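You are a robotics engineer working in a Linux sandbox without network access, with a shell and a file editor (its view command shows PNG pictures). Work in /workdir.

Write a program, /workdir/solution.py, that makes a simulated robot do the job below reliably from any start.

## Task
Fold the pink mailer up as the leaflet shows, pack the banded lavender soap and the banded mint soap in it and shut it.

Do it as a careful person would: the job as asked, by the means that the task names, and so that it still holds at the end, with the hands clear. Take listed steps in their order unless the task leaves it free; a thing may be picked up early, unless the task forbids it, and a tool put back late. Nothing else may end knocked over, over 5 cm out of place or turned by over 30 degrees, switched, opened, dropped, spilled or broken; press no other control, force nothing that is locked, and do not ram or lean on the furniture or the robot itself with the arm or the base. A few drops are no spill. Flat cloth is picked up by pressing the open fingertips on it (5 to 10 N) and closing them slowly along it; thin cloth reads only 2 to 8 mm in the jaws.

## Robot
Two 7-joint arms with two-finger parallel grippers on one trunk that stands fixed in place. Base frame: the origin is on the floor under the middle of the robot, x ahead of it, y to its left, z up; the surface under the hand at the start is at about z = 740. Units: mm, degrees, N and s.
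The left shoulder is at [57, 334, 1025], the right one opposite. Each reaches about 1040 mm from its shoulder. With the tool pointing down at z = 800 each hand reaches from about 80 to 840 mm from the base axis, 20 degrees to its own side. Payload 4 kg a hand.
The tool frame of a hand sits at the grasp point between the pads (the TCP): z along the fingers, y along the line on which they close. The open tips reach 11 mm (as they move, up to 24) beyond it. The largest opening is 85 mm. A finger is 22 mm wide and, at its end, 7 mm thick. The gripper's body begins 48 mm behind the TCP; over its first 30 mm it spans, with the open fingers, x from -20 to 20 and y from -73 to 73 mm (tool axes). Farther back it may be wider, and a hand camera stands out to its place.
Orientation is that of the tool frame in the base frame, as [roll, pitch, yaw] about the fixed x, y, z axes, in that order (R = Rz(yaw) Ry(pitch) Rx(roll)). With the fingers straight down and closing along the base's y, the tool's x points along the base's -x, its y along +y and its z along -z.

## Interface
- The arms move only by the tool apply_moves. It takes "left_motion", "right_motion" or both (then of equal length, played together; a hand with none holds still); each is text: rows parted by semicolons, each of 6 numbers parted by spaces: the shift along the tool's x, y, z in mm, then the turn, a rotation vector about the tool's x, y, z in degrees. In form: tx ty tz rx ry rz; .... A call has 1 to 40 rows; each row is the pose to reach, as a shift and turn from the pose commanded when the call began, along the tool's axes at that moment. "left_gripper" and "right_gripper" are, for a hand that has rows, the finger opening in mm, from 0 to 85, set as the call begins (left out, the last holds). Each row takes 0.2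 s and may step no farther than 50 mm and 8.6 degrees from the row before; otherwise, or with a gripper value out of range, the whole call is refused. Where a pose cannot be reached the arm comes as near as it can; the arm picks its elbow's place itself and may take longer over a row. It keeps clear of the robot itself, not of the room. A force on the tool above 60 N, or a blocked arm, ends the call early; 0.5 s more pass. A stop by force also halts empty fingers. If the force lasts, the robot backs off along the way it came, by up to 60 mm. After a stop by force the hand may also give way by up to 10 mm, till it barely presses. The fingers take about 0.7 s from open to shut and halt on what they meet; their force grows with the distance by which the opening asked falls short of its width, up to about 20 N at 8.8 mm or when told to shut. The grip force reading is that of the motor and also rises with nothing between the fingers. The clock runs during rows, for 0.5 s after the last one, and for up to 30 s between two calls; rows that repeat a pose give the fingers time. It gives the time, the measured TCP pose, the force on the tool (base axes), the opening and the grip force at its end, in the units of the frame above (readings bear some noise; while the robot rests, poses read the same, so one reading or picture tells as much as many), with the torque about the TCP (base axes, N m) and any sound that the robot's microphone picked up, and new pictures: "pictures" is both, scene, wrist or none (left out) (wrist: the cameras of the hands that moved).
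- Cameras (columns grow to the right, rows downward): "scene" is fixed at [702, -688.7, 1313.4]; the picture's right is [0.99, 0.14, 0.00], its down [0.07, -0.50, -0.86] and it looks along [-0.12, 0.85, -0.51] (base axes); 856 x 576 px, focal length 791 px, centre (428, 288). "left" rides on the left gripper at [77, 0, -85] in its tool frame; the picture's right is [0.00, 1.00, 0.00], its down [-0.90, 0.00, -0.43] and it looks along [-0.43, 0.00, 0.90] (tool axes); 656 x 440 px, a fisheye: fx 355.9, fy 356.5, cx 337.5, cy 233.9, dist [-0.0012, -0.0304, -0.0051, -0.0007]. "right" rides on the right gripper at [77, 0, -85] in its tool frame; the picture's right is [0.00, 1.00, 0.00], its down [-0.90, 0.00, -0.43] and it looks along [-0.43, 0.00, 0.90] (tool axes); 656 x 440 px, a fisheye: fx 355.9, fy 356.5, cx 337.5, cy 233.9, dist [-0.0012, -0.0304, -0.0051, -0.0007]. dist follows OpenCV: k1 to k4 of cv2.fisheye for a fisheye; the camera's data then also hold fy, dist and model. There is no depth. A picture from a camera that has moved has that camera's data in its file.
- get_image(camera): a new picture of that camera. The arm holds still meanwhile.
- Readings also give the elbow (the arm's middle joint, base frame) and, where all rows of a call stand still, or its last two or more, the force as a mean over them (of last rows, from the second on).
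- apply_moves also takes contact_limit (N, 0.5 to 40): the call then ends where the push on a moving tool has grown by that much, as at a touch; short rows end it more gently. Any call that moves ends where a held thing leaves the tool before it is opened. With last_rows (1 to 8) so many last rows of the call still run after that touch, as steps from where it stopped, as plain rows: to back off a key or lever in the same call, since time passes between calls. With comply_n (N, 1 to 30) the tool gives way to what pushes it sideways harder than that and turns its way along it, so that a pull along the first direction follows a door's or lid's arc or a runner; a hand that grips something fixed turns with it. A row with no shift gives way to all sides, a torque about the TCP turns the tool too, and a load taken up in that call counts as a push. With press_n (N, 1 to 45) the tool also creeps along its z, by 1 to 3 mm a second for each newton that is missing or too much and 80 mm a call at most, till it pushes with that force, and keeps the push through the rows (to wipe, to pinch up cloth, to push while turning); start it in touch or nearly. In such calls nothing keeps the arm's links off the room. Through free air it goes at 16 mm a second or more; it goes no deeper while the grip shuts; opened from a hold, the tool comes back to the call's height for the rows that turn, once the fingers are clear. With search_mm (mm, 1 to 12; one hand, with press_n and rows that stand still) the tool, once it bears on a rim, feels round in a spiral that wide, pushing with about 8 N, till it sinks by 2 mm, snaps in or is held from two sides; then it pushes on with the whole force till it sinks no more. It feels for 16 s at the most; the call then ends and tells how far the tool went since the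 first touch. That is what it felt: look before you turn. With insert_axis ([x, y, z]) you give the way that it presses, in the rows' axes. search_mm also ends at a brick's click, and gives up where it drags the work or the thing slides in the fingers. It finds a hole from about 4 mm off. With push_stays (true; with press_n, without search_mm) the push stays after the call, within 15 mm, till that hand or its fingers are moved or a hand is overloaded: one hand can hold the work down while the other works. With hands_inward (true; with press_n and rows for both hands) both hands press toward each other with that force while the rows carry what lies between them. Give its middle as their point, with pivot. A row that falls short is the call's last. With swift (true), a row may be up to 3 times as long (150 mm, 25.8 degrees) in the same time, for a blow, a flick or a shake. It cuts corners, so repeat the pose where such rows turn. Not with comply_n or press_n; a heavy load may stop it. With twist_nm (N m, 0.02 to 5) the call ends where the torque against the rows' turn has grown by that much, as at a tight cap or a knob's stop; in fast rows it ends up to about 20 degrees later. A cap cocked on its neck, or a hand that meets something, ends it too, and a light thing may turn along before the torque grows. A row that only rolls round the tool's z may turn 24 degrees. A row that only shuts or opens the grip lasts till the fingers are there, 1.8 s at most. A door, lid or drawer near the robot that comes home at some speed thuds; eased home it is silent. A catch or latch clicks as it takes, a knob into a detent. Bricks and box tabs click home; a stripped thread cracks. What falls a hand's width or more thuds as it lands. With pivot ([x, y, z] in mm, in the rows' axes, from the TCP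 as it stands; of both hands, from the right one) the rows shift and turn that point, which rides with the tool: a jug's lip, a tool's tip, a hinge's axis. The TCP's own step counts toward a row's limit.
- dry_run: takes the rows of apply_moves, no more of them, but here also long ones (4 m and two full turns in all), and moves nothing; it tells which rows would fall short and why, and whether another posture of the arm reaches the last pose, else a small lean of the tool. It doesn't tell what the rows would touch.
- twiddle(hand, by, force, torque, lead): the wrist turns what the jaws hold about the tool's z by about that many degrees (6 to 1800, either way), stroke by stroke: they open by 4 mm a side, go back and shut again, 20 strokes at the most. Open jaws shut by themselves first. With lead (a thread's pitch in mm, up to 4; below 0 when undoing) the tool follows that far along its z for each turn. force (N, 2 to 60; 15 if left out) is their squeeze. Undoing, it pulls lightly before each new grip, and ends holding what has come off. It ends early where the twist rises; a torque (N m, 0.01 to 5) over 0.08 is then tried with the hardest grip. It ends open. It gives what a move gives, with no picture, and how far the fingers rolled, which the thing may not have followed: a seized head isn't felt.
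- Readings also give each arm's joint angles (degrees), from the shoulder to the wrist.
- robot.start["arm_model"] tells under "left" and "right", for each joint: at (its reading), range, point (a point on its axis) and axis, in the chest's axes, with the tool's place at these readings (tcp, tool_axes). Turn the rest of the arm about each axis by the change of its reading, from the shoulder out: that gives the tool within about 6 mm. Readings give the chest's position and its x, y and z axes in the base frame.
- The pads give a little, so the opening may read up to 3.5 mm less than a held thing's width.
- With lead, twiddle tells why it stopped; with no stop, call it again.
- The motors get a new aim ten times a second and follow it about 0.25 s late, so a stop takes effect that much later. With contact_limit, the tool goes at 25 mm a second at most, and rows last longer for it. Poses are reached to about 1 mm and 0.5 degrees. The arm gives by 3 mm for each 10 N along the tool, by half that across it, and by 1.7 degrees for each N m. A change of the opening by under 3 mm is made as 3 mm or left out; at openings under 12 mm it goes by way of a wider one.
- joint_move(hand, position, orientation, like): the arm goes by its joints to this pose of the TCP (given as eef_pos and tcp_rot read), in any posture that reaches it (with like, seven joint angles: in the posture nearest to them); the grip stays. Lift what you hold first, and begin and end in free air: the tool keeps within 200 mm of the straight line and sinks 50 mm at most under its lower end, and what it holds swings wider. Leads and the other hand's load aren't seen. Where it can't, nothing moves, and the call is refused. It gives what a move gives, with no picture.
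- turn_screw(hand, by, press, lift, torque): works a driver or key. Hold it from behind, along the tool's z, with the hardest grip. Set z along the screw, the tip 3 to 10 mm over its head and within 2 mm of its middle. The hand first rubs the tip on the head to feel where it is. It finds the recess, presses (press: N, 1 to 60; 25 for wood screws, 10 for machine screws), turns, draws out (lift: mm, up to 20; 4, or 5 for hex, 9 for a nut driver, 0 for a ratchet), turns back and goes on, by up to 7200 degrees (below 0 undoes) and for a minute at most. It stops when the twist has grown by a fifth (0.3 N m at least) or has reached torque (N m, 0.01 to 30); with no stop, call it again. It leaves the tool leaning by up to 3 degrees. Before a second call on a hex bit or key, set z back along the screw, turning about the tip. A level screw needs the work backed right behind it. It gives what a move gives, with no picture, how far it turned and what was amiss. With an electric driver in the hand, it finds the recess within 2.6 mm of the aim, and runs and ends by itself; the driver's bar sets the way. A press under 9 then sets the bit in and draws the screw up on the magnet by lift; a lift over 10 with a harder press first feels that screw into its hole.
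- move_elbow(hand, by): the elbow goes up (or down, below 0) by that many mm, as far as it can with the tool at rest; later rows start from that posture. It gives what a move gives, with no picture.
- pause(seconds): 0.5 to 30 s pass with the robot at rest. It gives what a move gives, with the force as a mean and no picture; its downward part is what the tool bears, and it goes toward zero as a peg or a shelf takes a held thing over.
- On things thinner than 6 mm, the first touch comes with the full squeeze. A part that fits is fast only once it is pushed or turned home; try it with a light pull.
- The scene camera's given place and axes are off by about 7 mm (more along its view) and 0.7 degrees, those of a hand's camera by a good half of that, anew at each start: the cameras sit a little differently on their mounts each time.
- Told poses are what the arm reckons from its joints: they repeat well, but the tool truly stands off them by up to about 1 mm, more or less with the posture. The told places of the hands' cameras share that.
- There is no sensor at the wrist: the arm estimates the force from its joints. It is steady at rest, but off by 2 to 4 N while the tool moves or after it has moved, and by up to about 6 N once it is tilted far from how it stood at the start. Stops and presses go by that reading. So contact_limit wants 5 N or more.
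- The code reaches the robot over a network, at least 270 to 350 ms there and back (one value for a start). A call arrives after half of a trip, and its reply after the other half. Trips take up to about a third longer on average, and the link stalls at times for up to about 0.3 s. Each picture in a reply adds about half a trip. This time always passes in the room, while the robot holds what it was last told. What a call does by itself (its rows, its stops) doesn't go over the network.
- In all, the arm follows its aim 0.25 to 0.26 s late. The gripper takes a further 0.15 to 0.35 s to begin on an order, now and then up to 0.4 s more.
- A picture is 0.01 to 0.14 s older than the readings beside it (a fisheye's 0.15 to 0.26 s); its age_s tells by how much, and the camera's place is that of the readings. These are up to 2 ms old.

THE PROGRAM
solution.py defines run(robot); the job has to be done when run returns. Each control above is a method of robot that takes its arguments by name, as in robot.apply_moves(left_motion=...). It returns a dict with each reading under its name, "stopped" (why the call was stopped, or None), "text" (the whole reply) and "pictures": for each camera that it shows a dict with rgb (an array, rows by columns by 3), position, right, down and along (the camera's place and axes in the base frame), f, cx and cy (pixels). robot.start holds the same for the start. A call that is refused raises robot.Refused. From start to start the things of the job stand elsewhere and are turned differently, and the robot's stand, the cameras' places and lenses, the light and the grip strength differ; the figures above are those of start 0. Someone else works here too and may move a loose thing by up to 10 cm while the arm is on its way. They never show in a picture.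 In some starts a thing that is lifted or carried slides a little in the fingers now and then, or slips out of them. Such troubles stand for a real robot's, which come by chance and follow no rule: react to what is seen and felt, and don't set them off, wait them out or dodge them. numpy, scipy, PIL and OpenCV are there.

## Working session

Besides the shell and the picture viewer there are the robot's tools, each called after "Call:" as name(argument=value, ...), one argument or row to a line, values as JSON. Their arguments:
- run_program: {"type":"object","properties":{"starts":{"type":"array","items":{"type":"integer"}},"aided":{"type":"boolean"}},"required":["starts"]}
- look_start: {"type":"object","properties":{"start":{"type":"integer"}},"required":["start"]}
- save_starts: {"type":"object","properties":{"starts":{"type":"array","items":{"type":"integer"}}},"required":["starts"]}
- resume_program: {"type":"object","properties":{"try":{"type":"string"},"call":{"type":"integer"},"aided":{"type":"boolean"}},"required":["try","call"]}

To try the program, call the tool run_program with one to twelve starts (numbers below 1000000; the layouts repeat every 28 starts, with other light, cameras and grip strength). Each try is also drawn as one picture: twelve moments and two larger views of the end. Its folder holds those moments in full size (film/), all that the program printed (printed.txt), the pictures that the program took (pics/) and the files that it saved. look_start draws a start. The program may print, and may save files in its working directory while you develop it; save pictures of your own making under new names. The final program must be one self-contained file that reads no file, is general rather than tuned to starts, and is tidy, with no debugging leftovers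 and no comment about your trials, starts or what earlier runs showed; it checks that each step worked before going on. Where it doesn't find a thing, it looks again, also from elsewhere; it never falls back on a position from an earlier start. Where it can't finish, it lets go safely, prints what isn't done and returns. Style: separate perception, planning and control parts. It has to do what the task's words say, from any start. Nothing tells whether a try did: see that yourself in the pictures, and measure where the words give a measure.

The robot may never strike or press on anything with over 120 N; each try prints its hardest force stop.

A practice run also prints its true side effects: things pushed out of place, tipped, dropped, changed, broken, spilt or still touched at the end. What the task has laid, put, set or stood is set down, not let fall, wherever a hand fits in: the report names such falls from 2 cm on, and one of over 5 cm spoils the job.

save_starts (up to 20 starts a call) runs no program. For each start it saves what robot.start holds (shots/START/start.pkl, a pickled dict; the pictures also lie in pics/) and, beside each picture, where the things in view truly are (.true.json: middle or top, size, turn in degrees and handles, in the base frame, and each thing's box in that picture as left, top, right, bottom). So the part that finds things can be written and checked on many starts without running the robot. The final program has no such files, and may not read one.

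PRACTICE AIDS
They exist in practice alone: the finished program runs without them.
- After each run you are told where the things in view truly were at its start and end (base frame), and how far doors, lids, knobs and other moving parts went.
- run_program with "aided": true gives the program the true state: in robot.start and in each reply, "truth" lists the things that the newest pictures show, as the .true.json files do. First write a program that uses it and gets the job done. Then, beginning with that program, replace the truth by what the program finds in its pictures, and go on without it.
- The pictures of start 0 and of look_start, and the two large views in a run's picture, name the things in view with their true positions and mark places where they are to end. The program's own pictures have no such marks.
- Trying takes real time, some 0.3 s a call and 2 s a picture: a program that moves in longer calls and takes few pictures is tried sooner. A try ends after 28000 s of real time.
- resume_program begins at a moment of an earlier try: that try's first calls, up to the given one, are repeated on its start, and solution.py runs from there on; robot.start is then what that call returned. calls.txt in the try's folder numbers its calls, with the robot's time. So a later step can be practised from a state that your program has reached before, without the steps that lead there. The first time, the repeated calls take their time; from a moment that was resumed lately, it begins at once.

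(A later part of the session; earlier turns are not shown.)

```bash
cd /workdir && cat src/70_job.py src/57_sites.py
```

```text
# ========================================================================================= the job


class Job(Pilot):
    TRIES = 4

    def __init__(self, robot):
        super().__init__(robot)
        self.recipe, self.sites = Recipe(), None
        self.packed = {}   # where each packed soap lies in the box
        self.carried = None

    def tasks(self):
        walls, lid = self.recipe.walls, self.recipe.lid
        yield 'finding the things', self.begin
        for i, step in enumerate(walls):
            yield f'folding the {step.crease}', partial(self.fold, step, walls[i:] + lid)
        for name in SOAPS:
            yield f'packing the {name} soap', partial(self.pack, name)
        for i, step in enumerate(lid):
            yield f'folding the {step.crease}', partial(self.fold, step, lid[i:], len(lid) - i)
        yield 'taking the hands away', self.stand_back

    def run(self):
        tasks = list(self.tasks())
        for done, (name, task) in enumerate(tasks):
            if not self.persist(name, task):
                self.persist('taking the hands away', self.stand_back)
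                print('Not done:', ', '.join(dict.fromkeys(name for name, _ in tasks[done:-1])))
                return
        print('The mailer is folded, packed and shut.')

    def persist(self, name, task):
        for attempt in range(self.TRIES):
            try:
                if attempt:
                    self.put_down_safely()
                    self.come_free()
                task(again=attempt > 0)
                return True
            except Trouble as trouble:
                print(f'Trouble in {name}: {trouble}')
        return False

    def begin(self, again):
        self.survey()
        self.sites = Sites(self.planner)
        for name in set(SOAPS) - set(self.soaps):
            self.search_soap(name)

    def stand_back(self, again):
        self.put_down_safely()
        self.release()
        for hand in HANDS:
            self.rest(hand)

    # ------------------------------------------------------------------------------------- folding

    def fold(self, step, ahead, together=1, again=False):
        if again:
            self.check(step, step.ways[0][1].hand)
            if step.is_done(self.mailer):
                return
        ahead = [step.fitted_to(self.mailer)] + ahead[1:]
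        for _ in range(4):
            self.find_room(ahead, together, choosy=again)
            place = self.mailer.place
            grasp, stroke = way = self.sites.best_way(ahead[0], self.mailer, list(self.soaps.values()), self.grasp)
            self.clear_away(spread_over([place], low_parts(way)))
            if grasp is None or grasp is not self.grasp or distance_between(self.grasp_place, place) > 4:
                if grasp:
                    self.take(grasp, passing=self.sites.passing(way, place))
                else:
                    self.release()
                self.look(stroke.hand)
            if distance_between(self.mailer.place, place) <= (4 if grasp else 15):
                break
        else:
            raise Trouble("the mailer doesn't stay where it is")
        self.perform(stroke)
        self.mailer = step.result(self.mailer)
        self.check(step, stroke.hand)
        if not step.is_done(self.mailer):
            raise Trouble(f'it stands at {self.mailer[step.crease]:.0f} degrees')

    def check(self, step, hand):
        self.look(hand, step.camera, step.crease, step.variants)

    def find_room(self, steps, together, choosy=False):
        """Slides the mailer, if need be, to where the arms can do the next steps."""
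        can_pinch = self.mailer['front wall'] > 65
        for enough in [13 if choosy else 11 if can_pinch else 8] + [7] * 4:
            path = self.sites.next_place(self.mailer, steps, list(self.soaps.values()), together, enough)
            if len(path) == 1:
                return
            grasps = self.recipe.pinches if can_pinch else self.recipe.presses
            grasp, path = self.sites.grasp_to_slide(grasps, path)
            swept = spread_over(path[1:], lying_parts(self.mailer))
            self.clear_away(np.hstack([swept.reshape(1, -1, 4), spread_over(path[:1], grasp.low)]), margin=4)
            poses = [on_table(*place) @ grasp.grip for place in path]
            self.take(grasp, poses + list(on_table(*path[-1]) @ grasp.path[::-1]))
            self.look(OTHER[grasp.hand])
            if distance_between(self.mailer.place, path[0]) < 10:
                self.rest(OTHER[grasp.hand], make_room=False)
                self.slide(grasp, poses, path[-1])
                self.look(OTHER[grasp.hand])
        raise Trouble('no place was reached at which the arms have room')

    def slide(self, grasp, poses, goal):
        pressing = inverse(on_table(*self.grasp_place)) @ self.hands.aim[grasp.hand]
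        try:
            self.hands.move(grasp.hand, poses + [on_table(*goal) @ pressing], step=16)
        finally:
            self.grasp_place = place_of(self.hands.aim[grasp.hand] @ inverse(pressing))
            self.mailer = self.mailer.at(self.grasp_place)

    # ------------------------------------------------------------------------------------- the soaps

    def clear_away(self, balls, margin=8):
        for name in list(self.soaps):
            if soaps_met([self.soaps[name]], balls, margin).any():
                self.release()
                self.set_aside(name, self.pick_up(name, self.recipe.fetching_grips), balls[0])

    def pack(self, name, again):
        if again:
            self.look_into_box(HANDS[0])
        while name not in self.packed:
            self.find_room(self.recipe.lid, len(self.recipe.lid))
            self.release()
            if again or name not in self.soaps:
                self.search_soap(name)
            halves = [half for half in SIDE if all(np.sign(x) != SIDE[half] for x, _ in self.packed.values())] or list(SIDE)
            if self.sites.pick(self.soaps[name], self.recipe.packing_grips, self.mailer, halves).score < 7:
                self.set_aside(name, self.pick_up(name, self.recipe.fetching_grips), np.zeros((0, 4)))
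            pick = self.pick_up(name, self.recipe.packing_grips, halves)
            self.put_down(pick, pick.grip.in_box(pick.half, self.mailer.frame), pick.grip.size + 8)
            self.look_into_box(pick.hand)
            if name not in self.packed:
                raise Trouble("it doesn't show in the box")

    def look_into_box(self, hand):
        view = self.look(hand)
        for name in SOAPS:
            spot = soap_in_box(view, name, self.mailer)
            if spot is not None:
                self.packed[name] = spot
                self.soaps.pop(name, None)

    def pick_up(self, name, grips, halves=()):
        """Goes over a soap, looks at it once more from there and takes it."""
        for _ in range(4):
            expected = self.soaps[name]
            pick = self.sites.pick(expected, grips, self.mailer, halves)
            if pick.score < 0:
                raise Trouble(f'the {name} soap is out of reach')
            hand, grip = pick.hand, pick.grip
            frame = grip.frame(expected, pick.turn)
            self.travel(hand, [frame @ p for p in poses_of(grip.hover + grip.take)])
            self.hands.play(hand, grip.hover, frame)
            seen = locate_soap([self.view(hand)], name, self.planner.room, expected)
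            if seen is None:
                self.search_soap(name)
                continue
            self.soaps[name] = seen = np.r_[seen[:2], expected[2] + wrap(seen[2] - expected[2], 180)]
            if distance_between(seen, expected) < 14:
                self.hands.play(hand, grip.take[:2], grip.frame(seen, pick.turn))
                self.carried, pick.name = pick, name
                self.hands.play(hand, grip.take[2:], grip.frame(seen, pick.turn), carrying=True)
                return pick
        raise Trouble(f"the {name} soap doesn't stay where it is")

    def set_aside(self, name, pick, balls):
        """Sets the soap that a hand carries down within easy reach, clear of the mailer and of some balls."""
        balls = np.vstack([balls, spread_over([self.mailer.place], lying_parts(self.mailer))[0]])
        others = [place for other, place in self.soaps.items() if other != name]
        frame = self.sites.spot_aside(pick, self.soaps[name], self.mailer, balls, others, self.recipe.packing_grips)
        if frame is None:
            raise Trouble(f'there is no free spot for the {name} soap')
        self.put_down(pick, frame @ pick.grip.grip, min(85, pick.grip.size + 24))
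        self.soaps[name] = pick.grip.soap_place(frame)

    def put_down(self, pick, laid, opening):
        hands, hand = self.hands, pick.hand
        self.travel(hand, [raised(laid, 85), laid], carrying=True)
        hands.move(hand, [raised(laid, 85)], carrying=True)
        self.check_grip()
        if hands.lower(hand, raised(laid, -2)) > SOAP[2] + 9:
            hands.move(hand, [raised(laid, 85)], carrying=True)
            raise Trouble('the soap met something on its way down')
        self.check_grip()
        self.carried = None
        hands.move(hand, [hands.aim[hand]], opening, settle=3)
        hands.move(hand, [backed(hands.aim[hand], 100)], step=25)

    def check_grip(self):
        if self.hands.opening(self.carried.hand) < SOAP[2] - 5:
            self.carried = None
            raise Trouble('the soap slipped out')

    def put_down_safely(self):
        """After a trouble: a soap that is still in the jaws goes back to the table."""
        pick = self.carried
        if pick and self.hands.opening(pick.hand) > SOAP[2] - 5:
            self.set_aside(pick.name, pick, np.zeros((0, 4)))
        self.carried = None


def run(robot):
    Job(robot).run()


class Sites:
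    """Finds places on the table at which both arms can do some steps, and ways to slide the mailer there."""

    GOOD, FAIR = 14.0, 8.0
    GRID = np.stack(np.meshgrid(np.arange(340, 661, 20), np.arange(-600, 601, 30), np.arange(-140, -29, 10)), -1).reshape(-1, 3)
    BASE = np.array([(x * HALF_WIDTH, y * HALF_DEPTH, 0) for x in (-1, 1) for y in (-1, 1)])

    def __init__(self, planner):
        self.planner, self.room = planner, planner.room
        self.known = {}
        self.soap_cost = 2  # of a soap that has to be moved out of the way; grows when there is no room for it

    def support(self, points, places):
        return self.room.lookup(self.room.to_edge, placed(places, points)).min(-1)

    def around(self, mailer, places):
        """Room between the mailer's panels and the things on the table."""
        points = placed(places, mailer.locate(EDGE_PANELS[::4], EDGE_POINTS[::4])) + (0, 0, TABLE_Z)
        return self.room.lookup(self.room.space, points).min(-1)

    def judge(self, way, places):
        """For each place, the score of a way to fold and the joints along its stroke."""
        (grasp, stroke), planner = way, self.planner
        frames, each = np.array([on_table(*place) for place in places])[:, None], np.arange(len(places))
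        limits, others = np.inf, None
        if grasp:
            courses, scores = planner.work_scores(grasp.hand, frames @ grasp.path)
            balls = planner.arms[grasp.hand].balls(courses[:, :, -1])
            apart = np.linalg.norm(balls - planner.arms[stroke.hand].shoulder, axis=-1).mean(-1)
            best = (np.minimum(scores, self.GOOD) + apart / 30).argmax(1)
            limits, others = np.minimum(scores[each, best], self.support(grasp.feet, places)), balls[each, best, None, None]
        courses, scores = planner.work_scores(stroke.hand, frames @ stroke.path, others=others, hands_too=False)
        return np.minimum(limits, scores.max(1)), courses[each, scores.argmax(1)]

    def way_scores(self, way, places, soaps):
        known = self.known.setdefault(way, {})
        new = [place for place in map(tuple, places) if place not in known]
        if new:
            known.update(zip(new, self.judge(way, new)[0]))
        return np.array([known[place] for place in map(tuple, places)]), soaps_met(soaps, spread_over(places, low_parts(way)))

    def passing(self, way, place):
        """The balls of the arm that folds, along its stroke."""
        return self.planner.arms[way[1].hand].balls(self.judge(way, [place])[1][0])

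    def best_way(self, step, mailer, soaps, grasp):
        """The best way to do a step where the mailer is, keeping to the present grasp if there is little in it."""
        def merit(way):
            (score,), (met,) = self.way_scores(way, [mailer.place], soaps)
            return min(score, self.GOOD + 4) - 2 * self.soap_cost * met.sum() + 3 * (way[0] is grasp)

        return max(step.ways, key=merit)

    def slide(self, mailer, goal, soaps):
        """A way to the goal that keeps the mailer on the table and off the things on it, and the soaps that it meets."""
        middle = mailer.locate(EDGE_PANELS, EDGE_POINTS).mean(0, keepdims=True)
        ends = placed([mailer.place, goal], middle)[:, 0, :2]
        turn = wrap(goal[2] - mailer.place[2])
        share = np.linspace(0, 1, 4 + int(max(abs(turn) / 8, np.linalg.norm(ends[1] - ends[0]) / 20)))
        bulges = [(0, 0)] + [(size * cos(a), size * sin(a)) for size in (40, 90) for a in range(0, 360, 45)]
        paths, costs = [], []
        for total in [turn] + [turn - 360 * np.sign(turn)] * int(abs(turn) > 120):
            for timing in (share, np.clip(2 * share - 1, 0, 1), np.clip(2 * share, 0, 1)):
                for bulge in bulges:
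                    line = ends[0] + np.outer(share, ends[1] - ends[0]) + np.outer(sin(180 * share), bulge)
                    yaws = mailer.place[2] + total * timing
                    paths.append(np.c_[placed(np.c_[line, yaws], -middle)[:, 0, :2], yaws])
                    costs.append(np.linalg.norm(bulge) / 100 + 0.3 * (timing is not share) + abs(total) / 200)
        paths = np.array(paths)
        places, shape = paths.reshape(-1, 3), paths.shape[:2]
        around, under = self.around(mailer, places).reshape(shape), self.support(self.BASE, places).reshape(shape)
        free = (around.min(1) >= min(30, around[0, 0])) & (under.min(1) >= min(0, under[0, 0] - 10))
        met = soaps_met(soaps, spread_over(places, lying_parts(mailer)), margin=4).reshape(*shape, -1)[:, 1:].any(1)
        best = np.where(free, np.array(costs) + 2 * self.soap_cost * met.sum(1), np.inf).argmin()
        return (paths[best], met[best]) if free[best] else (None, None)

    def step_scores(self, steps, places, soaps, floors):
        """The worst of the steps' scores for each place, and the soaps met; places are given up under their floors."""
        scores, met = np.full(len(places), self.GOOD), np.zeros((len(places), len(soaps)), bool)
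        for step in steps:
            alive = np.flatnonzero(scores > floors)
            if not len(alive):
                break
            way_scores, way_met = map(np.array, zip(*(self.way_scores(way, places[alive], soaps) for way in step.ways)))
            best = (np.minimum(way_scores, self.GOOD) - self.soap_cost * way_met.sum(-1)).argmax(0), np.arange(len(alive))
            scores[alive] = np.minimum(scores[alive], way_scores[best])
            met[alive] |= way_met[best]
        return scores, met

    def choose(self, mailer, steps, soaps, least):
        """The way to the best place for some steps, which is a single place if it is best to stay, or None."""
        places = np.vstack([mailer.place, self.GRID[self.support(self.BASE, self.GRID) > -10]])
        change = places - mailer.place
        costs = 2.5 + np.linalg.norm(change[:, :2], axis=1) / 100 + abs(wrap(change[:, 2])) / 60
        around = self.around(mailer, places) - 20
        costs[0], around[0] = 0, np.inf
        limits = np.minimum(self.GOOD, np.minimum(self.support(self.BASE, places) / 2 + 6, around))
        order = np.array([i for i in np.argsort(costs - limits) if limits[i] > least], int)
        best, best_merit = None, -np.inf
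        for batch in np.split(order, np.arange(60, len(order), 60)):
            batch = batch[limits[batch] - costs[batch] > best_merit]
            scores, met = self.step_scores(steps, places[batch], soaps, np.maximum(least, best_merit + costs[batch]))
            merits = np.minimum(scores, limits[batch]) - costs[batch] - self.soap_cost * met.sum(1)
            merits[scores <= least] = -np.inf
            for i in np.argsort(-merits):
                if merits[i] <= best_merit:
                    break
                path, swept = self.slide(mailer, places[batch[i]], soaps) if batch[i] else (places[:1], met[i])
                merit = -np.inf if path is None else merits[i] - self.soap_cost * (swept & ~met[i]).sum()
                if merit > best_merit:
                    best, best_merit = path, merit
        return best

    def next_place(self, mailer, steps, soaps, together, enough):
        """Stays if the first few steps score enough here; else gives the way to where as many as possible can be done."""
        here = mailer.place[None]
        score = self.step_scores(steps[:together], here, soaps, -np.inf)[0][0]
        if min(score, self.support(self.BASE, here)[0] / 2 + 8) > enough:
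            return here
        for count, least in [(n, self.FAIR) for n in range(len(steps), together - 1, -1)] + [(together, 4), (together, 0)]:
            path = self.choose(mailer, steps[:count], soaps, least)
            if path is not None:
                return path if distance_between(path[-1], mailer.place) > 15 else here
        return here

    def grasp_to_slide(self, grasps, path):
        """The grasp that takes the mailer farthest along a way, and that part of the way."""
        for share in (1, 0.7, 0.4):
            part = path[:max(2, round(share * len(path)))]
            frames = np.array([on_table(*place) for place in part])

            def merit(grasp):
                poses = np.concatenate([frames[0] @ grasp.path, frames @ grasp.grip, frames[-1] @ grasp.path[::-1]])
                return min(self.planner.work_scores(grasp.hand, poses[None])[1].max(), self.support(grasp.feet, part).min())

            merits = np.minimum([merit(grasp) for grasp in grasps], self.GOOD + 6) - np.arange(len(grasps)) / len(grasps)
            if merits.max() > 8:
                break
        return grasps[merits.argmax()], part

    def soap_score(self, hand, poses, mailer):
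        path = key_poses([raised(poses[0], 20)] + poses)
        return min(self.GOOD, self.planner.work_scores(hand, path[None], box=keep_out(mailer))[1].max())

    def pick(self, soap, grips, mailer, halves=()):
        """The best hand, grip and frame to take a soap by, with its score and, of some halves of the box, the one to lay it in."""
        choices = []
        for hand in HANDS:
            for rank, grip in enumerate(grips):
                laid = {half: grip.in_box(half, mailer.frame) for half in halves}
                limits = {half: self.planner.work_scores(hand, np.array([[raised(p, 200), raised(p, 100), p]]))[1].max()
                          for half, p in laid.items()} or {None: self.GOOD}
                half = max(limits, key=lambda half: min(limits[half], self.GOOD) + (half != hand))
                for turn in (0, 180):
                    frame = grip.frame(soap, turn)
                    score = min(limits[half], self.soap_score(hand, [frame @ p for p in poses_of(grip.hover + grip.take)], mailer))
                    choices.append((score - rank * 0.8, Pick(hand, grip, turn, half, score)))
        return max(choices, key=lambda choice: choice[0])[1]

    def spot_aside(self, pick, soap, mailer, balls, other_soaps, next_grips):
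        """A frame in which a soap can be set down out of the way of some balls, and taken up again, or None."""
        shoulder = self.planner.arms[pick.hand].shoulder[:2]
        spots = np.stack(np.meshgrid(np.arange(200, 800, 20.0), np.arange(-1000, 1000, 20.0)), -1).reshape(-1, 2)
        reach = np.linalg.norm(spots - shoulder, axis=1)
        room = np.minimum(self.room.lookup(self.room.to_edge, spots) + 15, self.room.lookup(self.room.to_things, spots))
        spots, room, reach = (a[(reach > 300) & (reach < 720) & (room > 50)] for a in (spots, room, reach))
        balls = np.vstack([balls] + [(x, y, 0, 55) for x, y, _ in other_soaps])
        gaps = np.array([(np.linalg.norm(balls[:, :2] - spot, axis=1) - balls[:, 3]).min() for spot in spots])
        costs = (np.linalg.norm(spots - soap[:2], axis=1) / 4 + np.maximum(reach, 620) / 2
                 - np.minimum(gaps, 130) - 2 * np.minimum(room, 80))
        poses = poses_of(pick.grip.hover + pick.grip.take)
        for least in (self.FAIR, 3):
            for i in [i for i in np.argsort(costs) if gaps[i] > 55][:60]:
                for turn in (0, 45, -45):
                    frame = on_table(*spots[i], bearing(spots[i] - shoulder) - 90 + turn)
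                    if (self.soap_score(pick.hand, [frame @ p for p in poses], mailer) > least
                            and self.pick(pick.grip.soap_place(frame), next_grips, mailer).score > least + 3):
                        return frame
        self.soap_cost += 6
        return None


@dataclass
class Pick:
    hand: str
    grip: SoapGrip
    turn: float
    half: str
    score: float
    name: str = None


def low_parts(way):
    return np.vstack([stroke.low for stroke in way if stroke])


def lying_parts(mailer):
    """Points (as balls) of the panels that are low enough to push a soap."""
    points = mailer.locate(EDGE_PANELS[::2], EDGE_POINTS[::2])
    return np.pad(points[points[:, 2] < 25], ((0, 0), (0, 1)))


def spread_over(places, balls):
    """Balls of the mailer's frame for each of some places."""
    return np.dstack([placed(places, balls[:, :3]), np.tile(balls[:, 3], (len(places), 1))])


def soaps_met(soaps, balls, margin=8):
    """For each set of balls, which of the soaps it comes near."""
    met = np.zeros((len(balls), len(soaps)), bool)
    half = np.array([SOAP[1], SOAP[0], 2 * SOAP[2]]) / 2
    for i, (x, y, yaw) in enumerate(soaps if balls.size else ()):
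        met[:, i] = box_clearance(balls[..., :3], balls[..., 3], pose((x, y, 0), rot('z', yaw)), -half, half) < margin
    return met
```

```bash
cd /workdir && cat src/20_see.py
```

```text
# ====================================================================================== perception


class Camera:
    """What has been learnt about a camera: the table's colour in it, and how it sits off its told place."""

    def __init__(self, name):
        self.cast = None
        self.error = np.zeros(6)
        self.doubt = np.repeat((8.0, 0.8) if name == 'scene' else (4.0, 0.4), 3)


class View:
    """A picture, with its colours told apart by how they differ from the table's."""

    def __init__(self, picture, camera):
        self.camera = camera
        self.told = pose(picture['position'], np.array([picture[axis] for axis in ('right', 'down', 'along')]).T)
        self.focal = np.array([picture['f'], picture.get('fy', picture['f'])])
        self.centre = np.array([picture['cx'], picture['cy']]) - 0.5
        self.lens = np.r_[1, picture['dist']] if picture.get('model') == 'fisheye' else None
        rgb = cv2.GaussianBlur(picture['rgb'].astype(np.float32), (0, 0), 0.8)
        chroma = np.log((rgb[..., ::2] + 4) / (rgb[..., 1:2] + 4))
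        self.grey, lit = rgb.mean(-1), rgb.max(-1) > 22
        if camera.cast is None:
            camera.cast = self.table_colour(chroma[rgb[..., 1] > 45])
        red, blue = np.moveaxis(chroma - camera.cast.astype(np.float32), -1, 0)
        self.pinkness = np.minimum.reduce([red, 0.73 * (red + blue), 0.3 + red - blue + red.clip(0) / 3]) * lit - 0.26
        self.table = (abs(red + 0.05) < 0.13) & (abs(blue + 0.03) < 0.13) & lit
        self.backdrop = self.table | (blue < -0.08) & lit
        self.vote = (self.pinkness > 0).astype(np.float32) - self.table
        self.soaps = {'lavender': (blue > 0.45) & (blue > red + 0.05) & lit, 'mint': (red < -0.25) & (blue < 0) & lit}

    @staticmethod
    def table_colour(chroma):
        """The least red of the colours that fill much of the picture."""
        bins = np.arange(-0.8, 0.8, 0.02)
        shares = ndimage.uniform_filter(np.histogram2d(*chroma.T, bins=bins)[0], 5) * 25 / len(chroma)
        peaks = np.argwhere((shares == ndimage.maximum_filter(shares, 5)) & (shares >= min(0.05, shares.max())))
        return np.median(chroma[np.linalg.norm(chroma - bins[peaks[0]] - 0.01, axis=1) < 0.07], axis=0)

    @property
    def frame(self):
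        return self.told @ pose(self.camera.error[:3], from_rotvec(self.camera.error[3:]))

    def project(self, points):
        local = apply(inverse(self.frame), points)
        aside = np.hypot(local[..., 0], local[..., 1]) + 1e-9
        angle = np.minimum(np.arctan2(aside, local[..., 2]), 1.4)
        radius = np.tan(angle) if self.lens is None else angle * np.polyval(self.lens[::-1], angle ** 2)
        return self.centre + self.focal * local[..., :2] * (radius / aside)[..., None]

    def on_plane(self, pixels, height):
        """Where the rays through some pixels meet a level plane."""
        offset = (pixels - self.centre) / self.focal
        radius = np.linalg.norm(offset, axis=-1, keepdims=True) + 1e-9
        angle = np.arctan(radius) if self.lens is None else radius
        for _ in range(0 if self.lens is None else 4):
            angle = radius / np.polyval(self.lens[::-1], angle ** 2)
        frame = self.frame
        rays = np.concatenate([offset / radius * np.sin(angle), np.cos(angle)], -1) @ frame[:3, :3].T
        return frame[:3, 3] + rays * (height - frame[2, 3]) / np.minimum(rays[..., 2:], -0.02)

    @staticmethod
    def sample(image, pixels, smooth=False):
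        rows_columns = np.moveaxis(pixels[..., ::-1], -1, 0)
        return ndimage.map_coordinates(image, rows_columns, order=int(smooth), cval=0)

    def inside(self, pixels, border=4):
        return ((pixels > border) & (pixels < np.array(self.table.shape[::-1]) - 1 - border)).all(-1)

    def faces(self, mailer):
        """For each point of the outlines, the face of the card that is turned toward the camera."""
        frames = mailer.frame @ mailer.panel_frames()
        return np.sign(((self.frame[:3, 3] - frames[:, :3, 3]) * frames[:, :3, 2]).sum(1))[EDGE_PANELS]

    def outline(self, mailer, faces, shifts=0):
        return self.project(apply(mailer.frame, mailer.locate(EDGE_PANELS, EDGE_POINTS + shifts, faces)))

    def silhouette(self, mailer):
        pixels = np.round(self.outline(mailer, self.faces(mailer)) * 8).astype(np.int32)
        mask = np.zeros(self.table.shape, np.uint8)
        for index in range(len(Mailer.NAMES)):
            cv2.fillPoly(mask, [pixels[EDGE_PANELS == index]], 1, shift=3)
        return mask

    def agreement(self, mailer):
        return self.vote[self.silhouette(mailer) > 0].sum()


class EdgeMatch:
    """Pairs the points on the mailer's silhouette with the nearest places where pink gives way to the background."""

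    def __init__(self, view, mailer, reach):
        self.view, self.faces = view, view.faces(mailer)
        pixels = view.outline(mailer, self.faces)
        along = view.outline(mailer, self.faces, EDGE_NORMALS[:, ::-1] * (1, -1)) - pixels
        normals = along[:, ::-1] * (1, -1) / (np.linalg.norm(along, axis=1, keepdims=True) + 1e-9)
        normals *= np.sign(((view.outline(mailer, self.faces, EDGE_NORMALS) - pixels) * normals).sum(1))[:, None]
        mask = view.silhouette(mailer)
        bare = view.inside(pixels) & (view.sample(mask, pixels + 2.5 * normals) + view.sample(mask, pixels + 7 * normals) == 0)
        steps = np.arange(-reach, reach + 1.0)
        lines = pixels[:, None] + normals[:, None] * steps[:, None]
        profile = view.sample(view.pinkness, lines, smooth=True)
        crossing = (profile[:, :-1] > 0) & (profile[:, 1:] <= 0)
        crossing &= view.sample(view.backdrop, lines[:, :-1] + 5 * normals[:, None])
        offsets = steps[:-1] + profile[:, :-1] / np.maximum(profile[:, :-1] - profile[:, 1:], 1e-6)
        offsets = np.where(crossing, offsets, np.inf)
        offsets = offsets[np.arange(len(pixels)), abs(offsets).argmin(1)]
        self.used = bare & np.isfinite(offsets)
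        self.normals = normals[self.used]
        self.targets = pixels[self.used] + self.normals * offsets[self.used, None]
        belied = (view.sample(view.table, pixels - 4 * normals) | (view.sample(view.pinkness, pixels + 4 * normals) > 0))
        self.hits, self.misses = (bare & (abs(offsets) < 2)).sum(), (bare & belied).sum()

    def residuals(self, mailer):
        return ((self.view.outline(mailer, self.faces)[self.used] - self.targets) * self.normals).sum(1)


def fit_mailer(views, expected, calibrate=()):
    """Fits place and angles to the edges in some views, and with them the errors of the cameras to calibrate.

    Gives the mailer, the number of edge points that bear it out and the number that belie it.
    """
    count = len(Mailer.NAMES)
    prior = np.concatenate([expected.place, expected.angles] + [np.zeros(6) for _ in calibrate])
    doubt = np.concatenate([(50, 50, 20), expected.spread()] + [camera.doubt for camera in calibrate])
    values = np.concatenate([prior[:3 + count]] + [camera.error for camera in calibrate])

    def unpack(values):
        for camera, error in zip(calibrate, values[3 + count:].reshape(-1, 6)):
            camera.error = error
        return Mailer(values[:3], values[3:3 + count])

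    def residuals(values):
        mailer = unpack(values)
        return np.concatenate([match.residuals(mailer) for match in matches])

    for reach in (20, 16, 12, 8, 5, 4, 3, 3):
        matches = [EdgeMatch(view, unpack(values), reach) for view in views]
        now = residuals(values)
        weights = 0.5 / (1 + (now / (reach / 3)) ** 2)
        jacobian = np.array([(residuals(values + 0.05 * unit) - now) / 0.05 for unit in np.eye(len(values))])
        values = values - np.linalg.solve(jacobian * weights @ jacobian.T + np.diag(doubt ** -2),
                                          jacobian @ (weights * now) + (values - prior) / doubt ** 2)
    matches = [EdgeMatch(view, unpack(values), 3) for view in views]
    return unpack(values), sum(match.hits for match in matches), sum(match.misses for match in matches)


def search_place(views, mailer, span, turn):
    """The place near the mailer's present one at which its panels best cover what is pink."""
    points = mailer.locate(EDGE_PANELS[::5], (EDGE_POINTS - 5 * EDGE_NORMALS)[::5])
    best = mailer.place
    for span, step, turn, yaw_step in ((span, 20, turn, 10), (20, 5, 10, 2.5)):
        shifts = np.arange(-span, span + 1, step)
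        places = best + np.stack(np.meshgrid(shifts, shifts, np.arange(-turn, turn + 0.1, yaw_step)), -1).reshape(-1, 3)
        moved = placed(places, points) + (0, 0, TABLE_Z)
        votes = sum(view.sample(view.vote, view.project(moved)).sum(1) for view in views)
        best = places[votes.argmax()]
    return mailer.at(best)


def search_angle(views, mailer, crease, variants):
    """The angle of one crease, and the variant of some others, at which the silhouette best covers what is pink.

    In doubt the mailer stays as it is.
    """
    choices = [mailer.bent({**variant, crease: angle}) for variant in variants for angle in range(0, 125, 6)]
    votes = [sum(view.agreement(choice) for view in views) - 4 * abs(choice[crease] - mailer[crease]) for choice in choices]
    stays = max(votes) < sum(view.agreement(mailer) for view in views) + 40
    return mailer if stays else choices[np.argmax(votes)]


def find_mailer(views, expected, crease=None, variants=({},)):
    """The mailer as the views show it, where it was expected or near there, or None; a crease may have any angle."""
    for moved in (False, True):
        assumed = search_place(views, expected, 140, 40) if moved else expected
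        mailer, hits, misses = fit_mailer(views, assumed)
        other = search_angle(views, mailer, crease, variants) if crease else mailer
        if other is not mailer:
            assumed = assumed.bent({name: other[name] for name in (crease, *variants[0])})
            mailer, hits, misses = fit_mailer(views, assumed.at(mailer.place))
        if hits > 50 and misses < hits / 6:
            return assumed.at(mailer.place).bent({crease: mailer[crease]} if crease else {})
    return None


def find_blank(views, calibrate):
    """Searches for the flat blank around the largest pink patches on the table."""
    cells = np.stack(np.meshgrid(np.arange(100, 1200, 8.0), np.arange(-1100, 1100, 8.0), [TABLE_Z + CARD]), -1)[:, :, 0]
    pink = sum(view.sample(view.vote, view.project(cells)) for view in views) > 0
    labels, _ = ndimage.label(ndimage.binary_opening(pink, iterations=2))
    sizes = np.bincount(labels.ravel())[1:]
    for label in np.argsort(-sizes)[:min(3, (sizes > 300).sum())] + 1:
        x, y, _ = cells[labels == label].mean(0)
        blank = search_place(views, Mailer((x, y, 0)), 160, 180)
        blank, hits, misses = fit_mailer(views, blank, calibrate)
        if hits > 150 and misses < hits / 6:
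            return blank
    return None


def find_soap(view, name, bottom=TABLE_Z):
    """The frames (y along the bar) at which a bar of soap fits the patches of its colour, the best fitting first."""
    mask = cv2.morphologyEx(view.soaps[name].astype(np.uint8), cv2.MORPH_OPEN, np.ones((2, 2)), anchor=(0, 0))
    pixels = np.argwhere(mask & view.soaps[name])[:, ::-1].astype(float)
    points = view.on_plane(pixels, bottom + SOAP[2] * 0.7)[:, :2]
    corners = np.array([(x, y, z) for x in (-0.5, 0.5) for y in (-0.5, 0.5) for z in (0, 1)]) * (SOAP[1], SOAP[0], SOAP[2])
    directions = np.c_[cos(np.arange(0, 360, 15)), sin(np.arange(0, 360, 15))].T
    found = []
    while len(points) > 60 and len(found) < 4:
        seeds = points[::len(points) // 30]
        middle = seeds[(np.linalg.norm(points - seeds[:, None], axis=-1) < 45).sum(1).argmax()]
        for radius in (90, 75, 62):
            own = np.linalg.norm(points - middle, axis=1) < radius
            middle = (points[own].min(0) + points[own].max(0)) / 2
        extent = (pixels[own] @ directions).max(0)
        scale = np.linalg.norm(view.frame[:3, 3] - (*middle, bottom)) / view.focal[0]

        def gaps(values):
            seen = view.project(placed(values[None, :3], corners)[0] + (0, 0, bottom))
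            return np.r_[((seen @ directions).max(0) - extent) * scale - values[3], values[3] - 1]

        axis = np.linalg.eigh(np.cov(points[own].T) + np.eye(2))[1][:, 1] if own.sum() > 2 else (1, 0)
        fit = least_squares(gaps, (*middle, bearing(axis) - 90, 1), loss='soft_l1', f_scale=1.5)
        cut_off = not view.inside(pixels[own], 2).all()
        found.append(SoapSighting(fit.x[:3], np.sqrt(np.mean(fit.fun ** 2)) + 5 * cut_off, scale))
        pixels, points = pixels[~own], points[~own]
    return sorted((sighting for sighting in found if sighting.misfit < 3.2), key=lambda sighting: sighting.misfit)


def locate_soap(views, name, room, near=None):
    """The place on the table that most views give for a soap, or None."""
    sightings = [sighting for view in views for sighting in find_soap(view, name)
                 if room.lookup(room.to_edge, sighting.place) > 0
                 and (near is None or np.linalg.norm(sighting.place[:2] - near[:2]) < 200)]

    def doubt(one):
        return one.misfit * one.grain / sum(np.linalg.norm(one.place[:2] - other.place[:2]) < 25 for other in sightings) ** 2

    return min(sightings, key=doubt).place if sightings else None


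def soap_in_box(view, name, mailer):
    """Where in the mailer's frame a soap shows inside the box, or None."""
    pixels = np.argwhere(view.soaps[name])[:, ::-1]
    points = apply(inverse(mailer.frame), view.on_plane(pixels, TABLE_Z + CARD + SOAP[2]))[:, :2]
    points = points[(abs(points) < (HALF_WIDTH - 4, HALF_DEPTH + 2)).all(1)]
    area = len(points) * (np.linalg.norm(view.frame[:3, 3] - mailer.frame[:3, 3]) / view.focal[0]) ** 2
    return np.median(points, axis=0) if area > 350 else None


@dataclass
class SoapSighting:
    place: np.ndarray
    misfit: float  # mm
    grain: float   # mm for each pixel


class Room:
    """The table and what stands on it. A spot is known to be free where a camera sees the table through it."""

    CELL = 10.0
    CORNER = np.array([0.0, -1300.0, TABLE_Z])
    SHAPE = (130, 260, 46)
    TALLEST = 290

    def __init__(self, views=(), mailer=None):
        cells = np.moveaxis(np.indices(self.SHAPE), 0, -1) * self.CELL + self.CORNER
        self.table = self.heights = np.zeros(self.SHAPE[:2])
        if views:
            self.carve(cells[:, :, :int(self.TALLEST / self.CELL)], views, mailer)
        else:
            self.heights = self.TALLEST * (cells[:, :, 0, 0] > 300)
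        self.space = ndimage.distance_transform_edt(cells[..., 2] >= TABLE_Z + self.heights[..., None]) * self.CELL
        self.to_things = self.signed_distance(self.heights > 0)
        self.to_edge = self.signed_distance(self.table == 0)

    def carve(self, cells, views, mailer):
        free, ground = np.zeros(cells.shape[:3], bool), np.zeros(cells.shape[:2], bool)
        for view in views:
            mask = self.flat_ground(view, mailer)
            seen = view.sample(mask, view.project(cells))
            free |= seen
            # The table's side has the colour of its top, so a spot must pass a little lower down as well.
            ground |= seen[:, :, 0] & view.sample(mask, view.project(cells[:, :, 0] - (0, 0, 25)))
        labels, _ = ndimage.label(ndimage.binary_opening(ground, iterations=2))
        ground = np.argwhere(labels == np.bincount(labels[labels > 0]).argmax())[:, ::-1].astype(np.int32)
        self.table = cv2.fillConvexPoly(np.zeros(self.SHAPE[:2], np.uint8), cv2.convexHull(ground), 1)
        corners = cv2.boxPoints(cv2.minAreaRect(ground))
        top = cv2.fillConvexPoly(np.zeros_like(self.table), np.round(corners).astype(np.int32), 1)
        heights = np.where(free.any(2), free.argmax(2) * self.CELL, self.TALLEST)
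        self.heights = ndimage.grey_opening(heights * ndimage.binary_erosion(top, iterations=3), size=2)
        spots = cells[:, :, 0, :2]
        self.trim_leaflet(spots, views, mailer.place[:2])
        # A table may well stand against a wall with the long side that is turned away from the robot.
        corners = corners[:, ::-1] * self.CELL + self.CORNER[:2]
        across = min((corners[1] - corners[0], corners[2] - corners[1]), key=np.linalg.norm)
        across = across / np.linalg.norm(across) * np.sign(across @ corners.mean(0))
        self.heights[spots @ across > (corners @ across).max()] = 1000

    def trim_leaflet(self, spots, views, near):
        """Cuts the nearest tall block back to the leaning board on which the views agree, if there is one."""
        distances = np.where(self.heights >= self.TALLEST, np.linalg.norm(spots - near, axis=-1), np.inf)
        if distances.min() > 700:
            return
        labels, _ = ndimage.label(self.heights > 0)
        block = labels == labels.flat[distances.argmin()]
        corners = cv2.approxPolyDP(cv2.convexHull(spots[block].astype(np.float32)), 14, True)[:, 0]
        sides = [side for side in zip(corners, np.roll(corners, 1, axis=0)) if np.linalg.norm(side[1] - side[0]) > 250]
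        if not sides:
            return
        first, last = min(sides, key=lambda side: np.linalg.norm(np.mean(side, axis=0) - near))
        back = (last - first)[::-1] * (1, -1) / np.linalg.norm(last - first)
        back *= np.sign(back @ (first - near))
        foot = np.pad(np.linspace(first, last, 70)[8:-8], ((0, 0), (0, 1))) + (0, 0, TABLE_Z)

        def agreement(lean):
            face = foot + np.arange(20, 220, 5)[:, None, None] * np.r_[back * sin(lean), cos(lean)]
            prints = []
            for view in views:
                pixels = view.project(face)
                if view.inside(pixels).mean() > 0.8:
                    grey = np.log(view.sample(view.grey, pixels) + 10)
                    detail = np.clip(ndimage.gaussian_filter(grey, 1.5) - ndimage.gaussian_filter(grey, 5), -0.15, 0.15)
                    prints.append(detail.ravel())
            return np.sort(np.triu(np.corrcoef(prints), 1).ravel())[-2:].mean() if len(prints) > 1 else 0

        score, lean = max((agreement(lean), lean) for lean in range(4, 50, 2))
        if score > 0.4:
            face = ((spots - first) @ back + 15) * cos(lean) / sin(lean)
            self.heights[block] = np.clip(face, 20, self.heights)[block]

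    @staticmethod
    def flat_ground(view, mailer):
        """The pixels that show the table, the flat blank or a soap."""
        mask = view.table | (view.silhouette(mailer) > 0) & (view.pinkness > 0)
        mask = mask.astype(np.uint8)
        for name in SOAPS:
            for sighting in find_soap(view, name):
                rim = [(31 * x, 45 * y, z) for x in (-1, 1) for y in (-1, 1) for z in (0, SOAP[2])]
                pixels = view.project(apply(on_table(*sighting.place), rim)).astype(np.int32)
                cv2.fillConvexPoly(mask, cv2.convexHull(pixels), 1)
        blank = cv2.dilate(view.silhouette(mailer), np.ones((9, 9)))
        mask = cv2.morphologyEx(mask, cv2.MORPH_CLOSE, np.ones((3, 3))) | blank & cv2.dilate(mask, np.ones((9, 9)))
        _, labels, stats, _ = cv2.connectedComponentsWithStats(cv2.erode(mask, np.ones((3, 3))), connectivity=4)
        return (labels > 0) & (stats[labels, cv2.CC_STAT_AREA] > 2500)

    def signed_distance(self, mask):
        cells = np.where(mask, 0.5 - ndimage.distance_transform_edt(mask), ndimage.distance_transform_edt(~mask) - 0.5)
        return cells * self.CELL

    def lookup(self, grid, points):
        index = np.round((points[..., :grid.ndim] - self.CORNER[:grid.ndim]) / self.CELL).astype(int)
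        return grid[tuple(np.moveaxis(np.clip(index, 0, np.array(grid.shape) - 1), -1, 0))]

    def clearance(self, balls, radii):
        above = np.maximum(0, balls[..., 2] - TABLE_Z - self.CELL * self.SHAPE[2])
        return (self.lookup(self.space, balls) + above - radii).min(-1)
```

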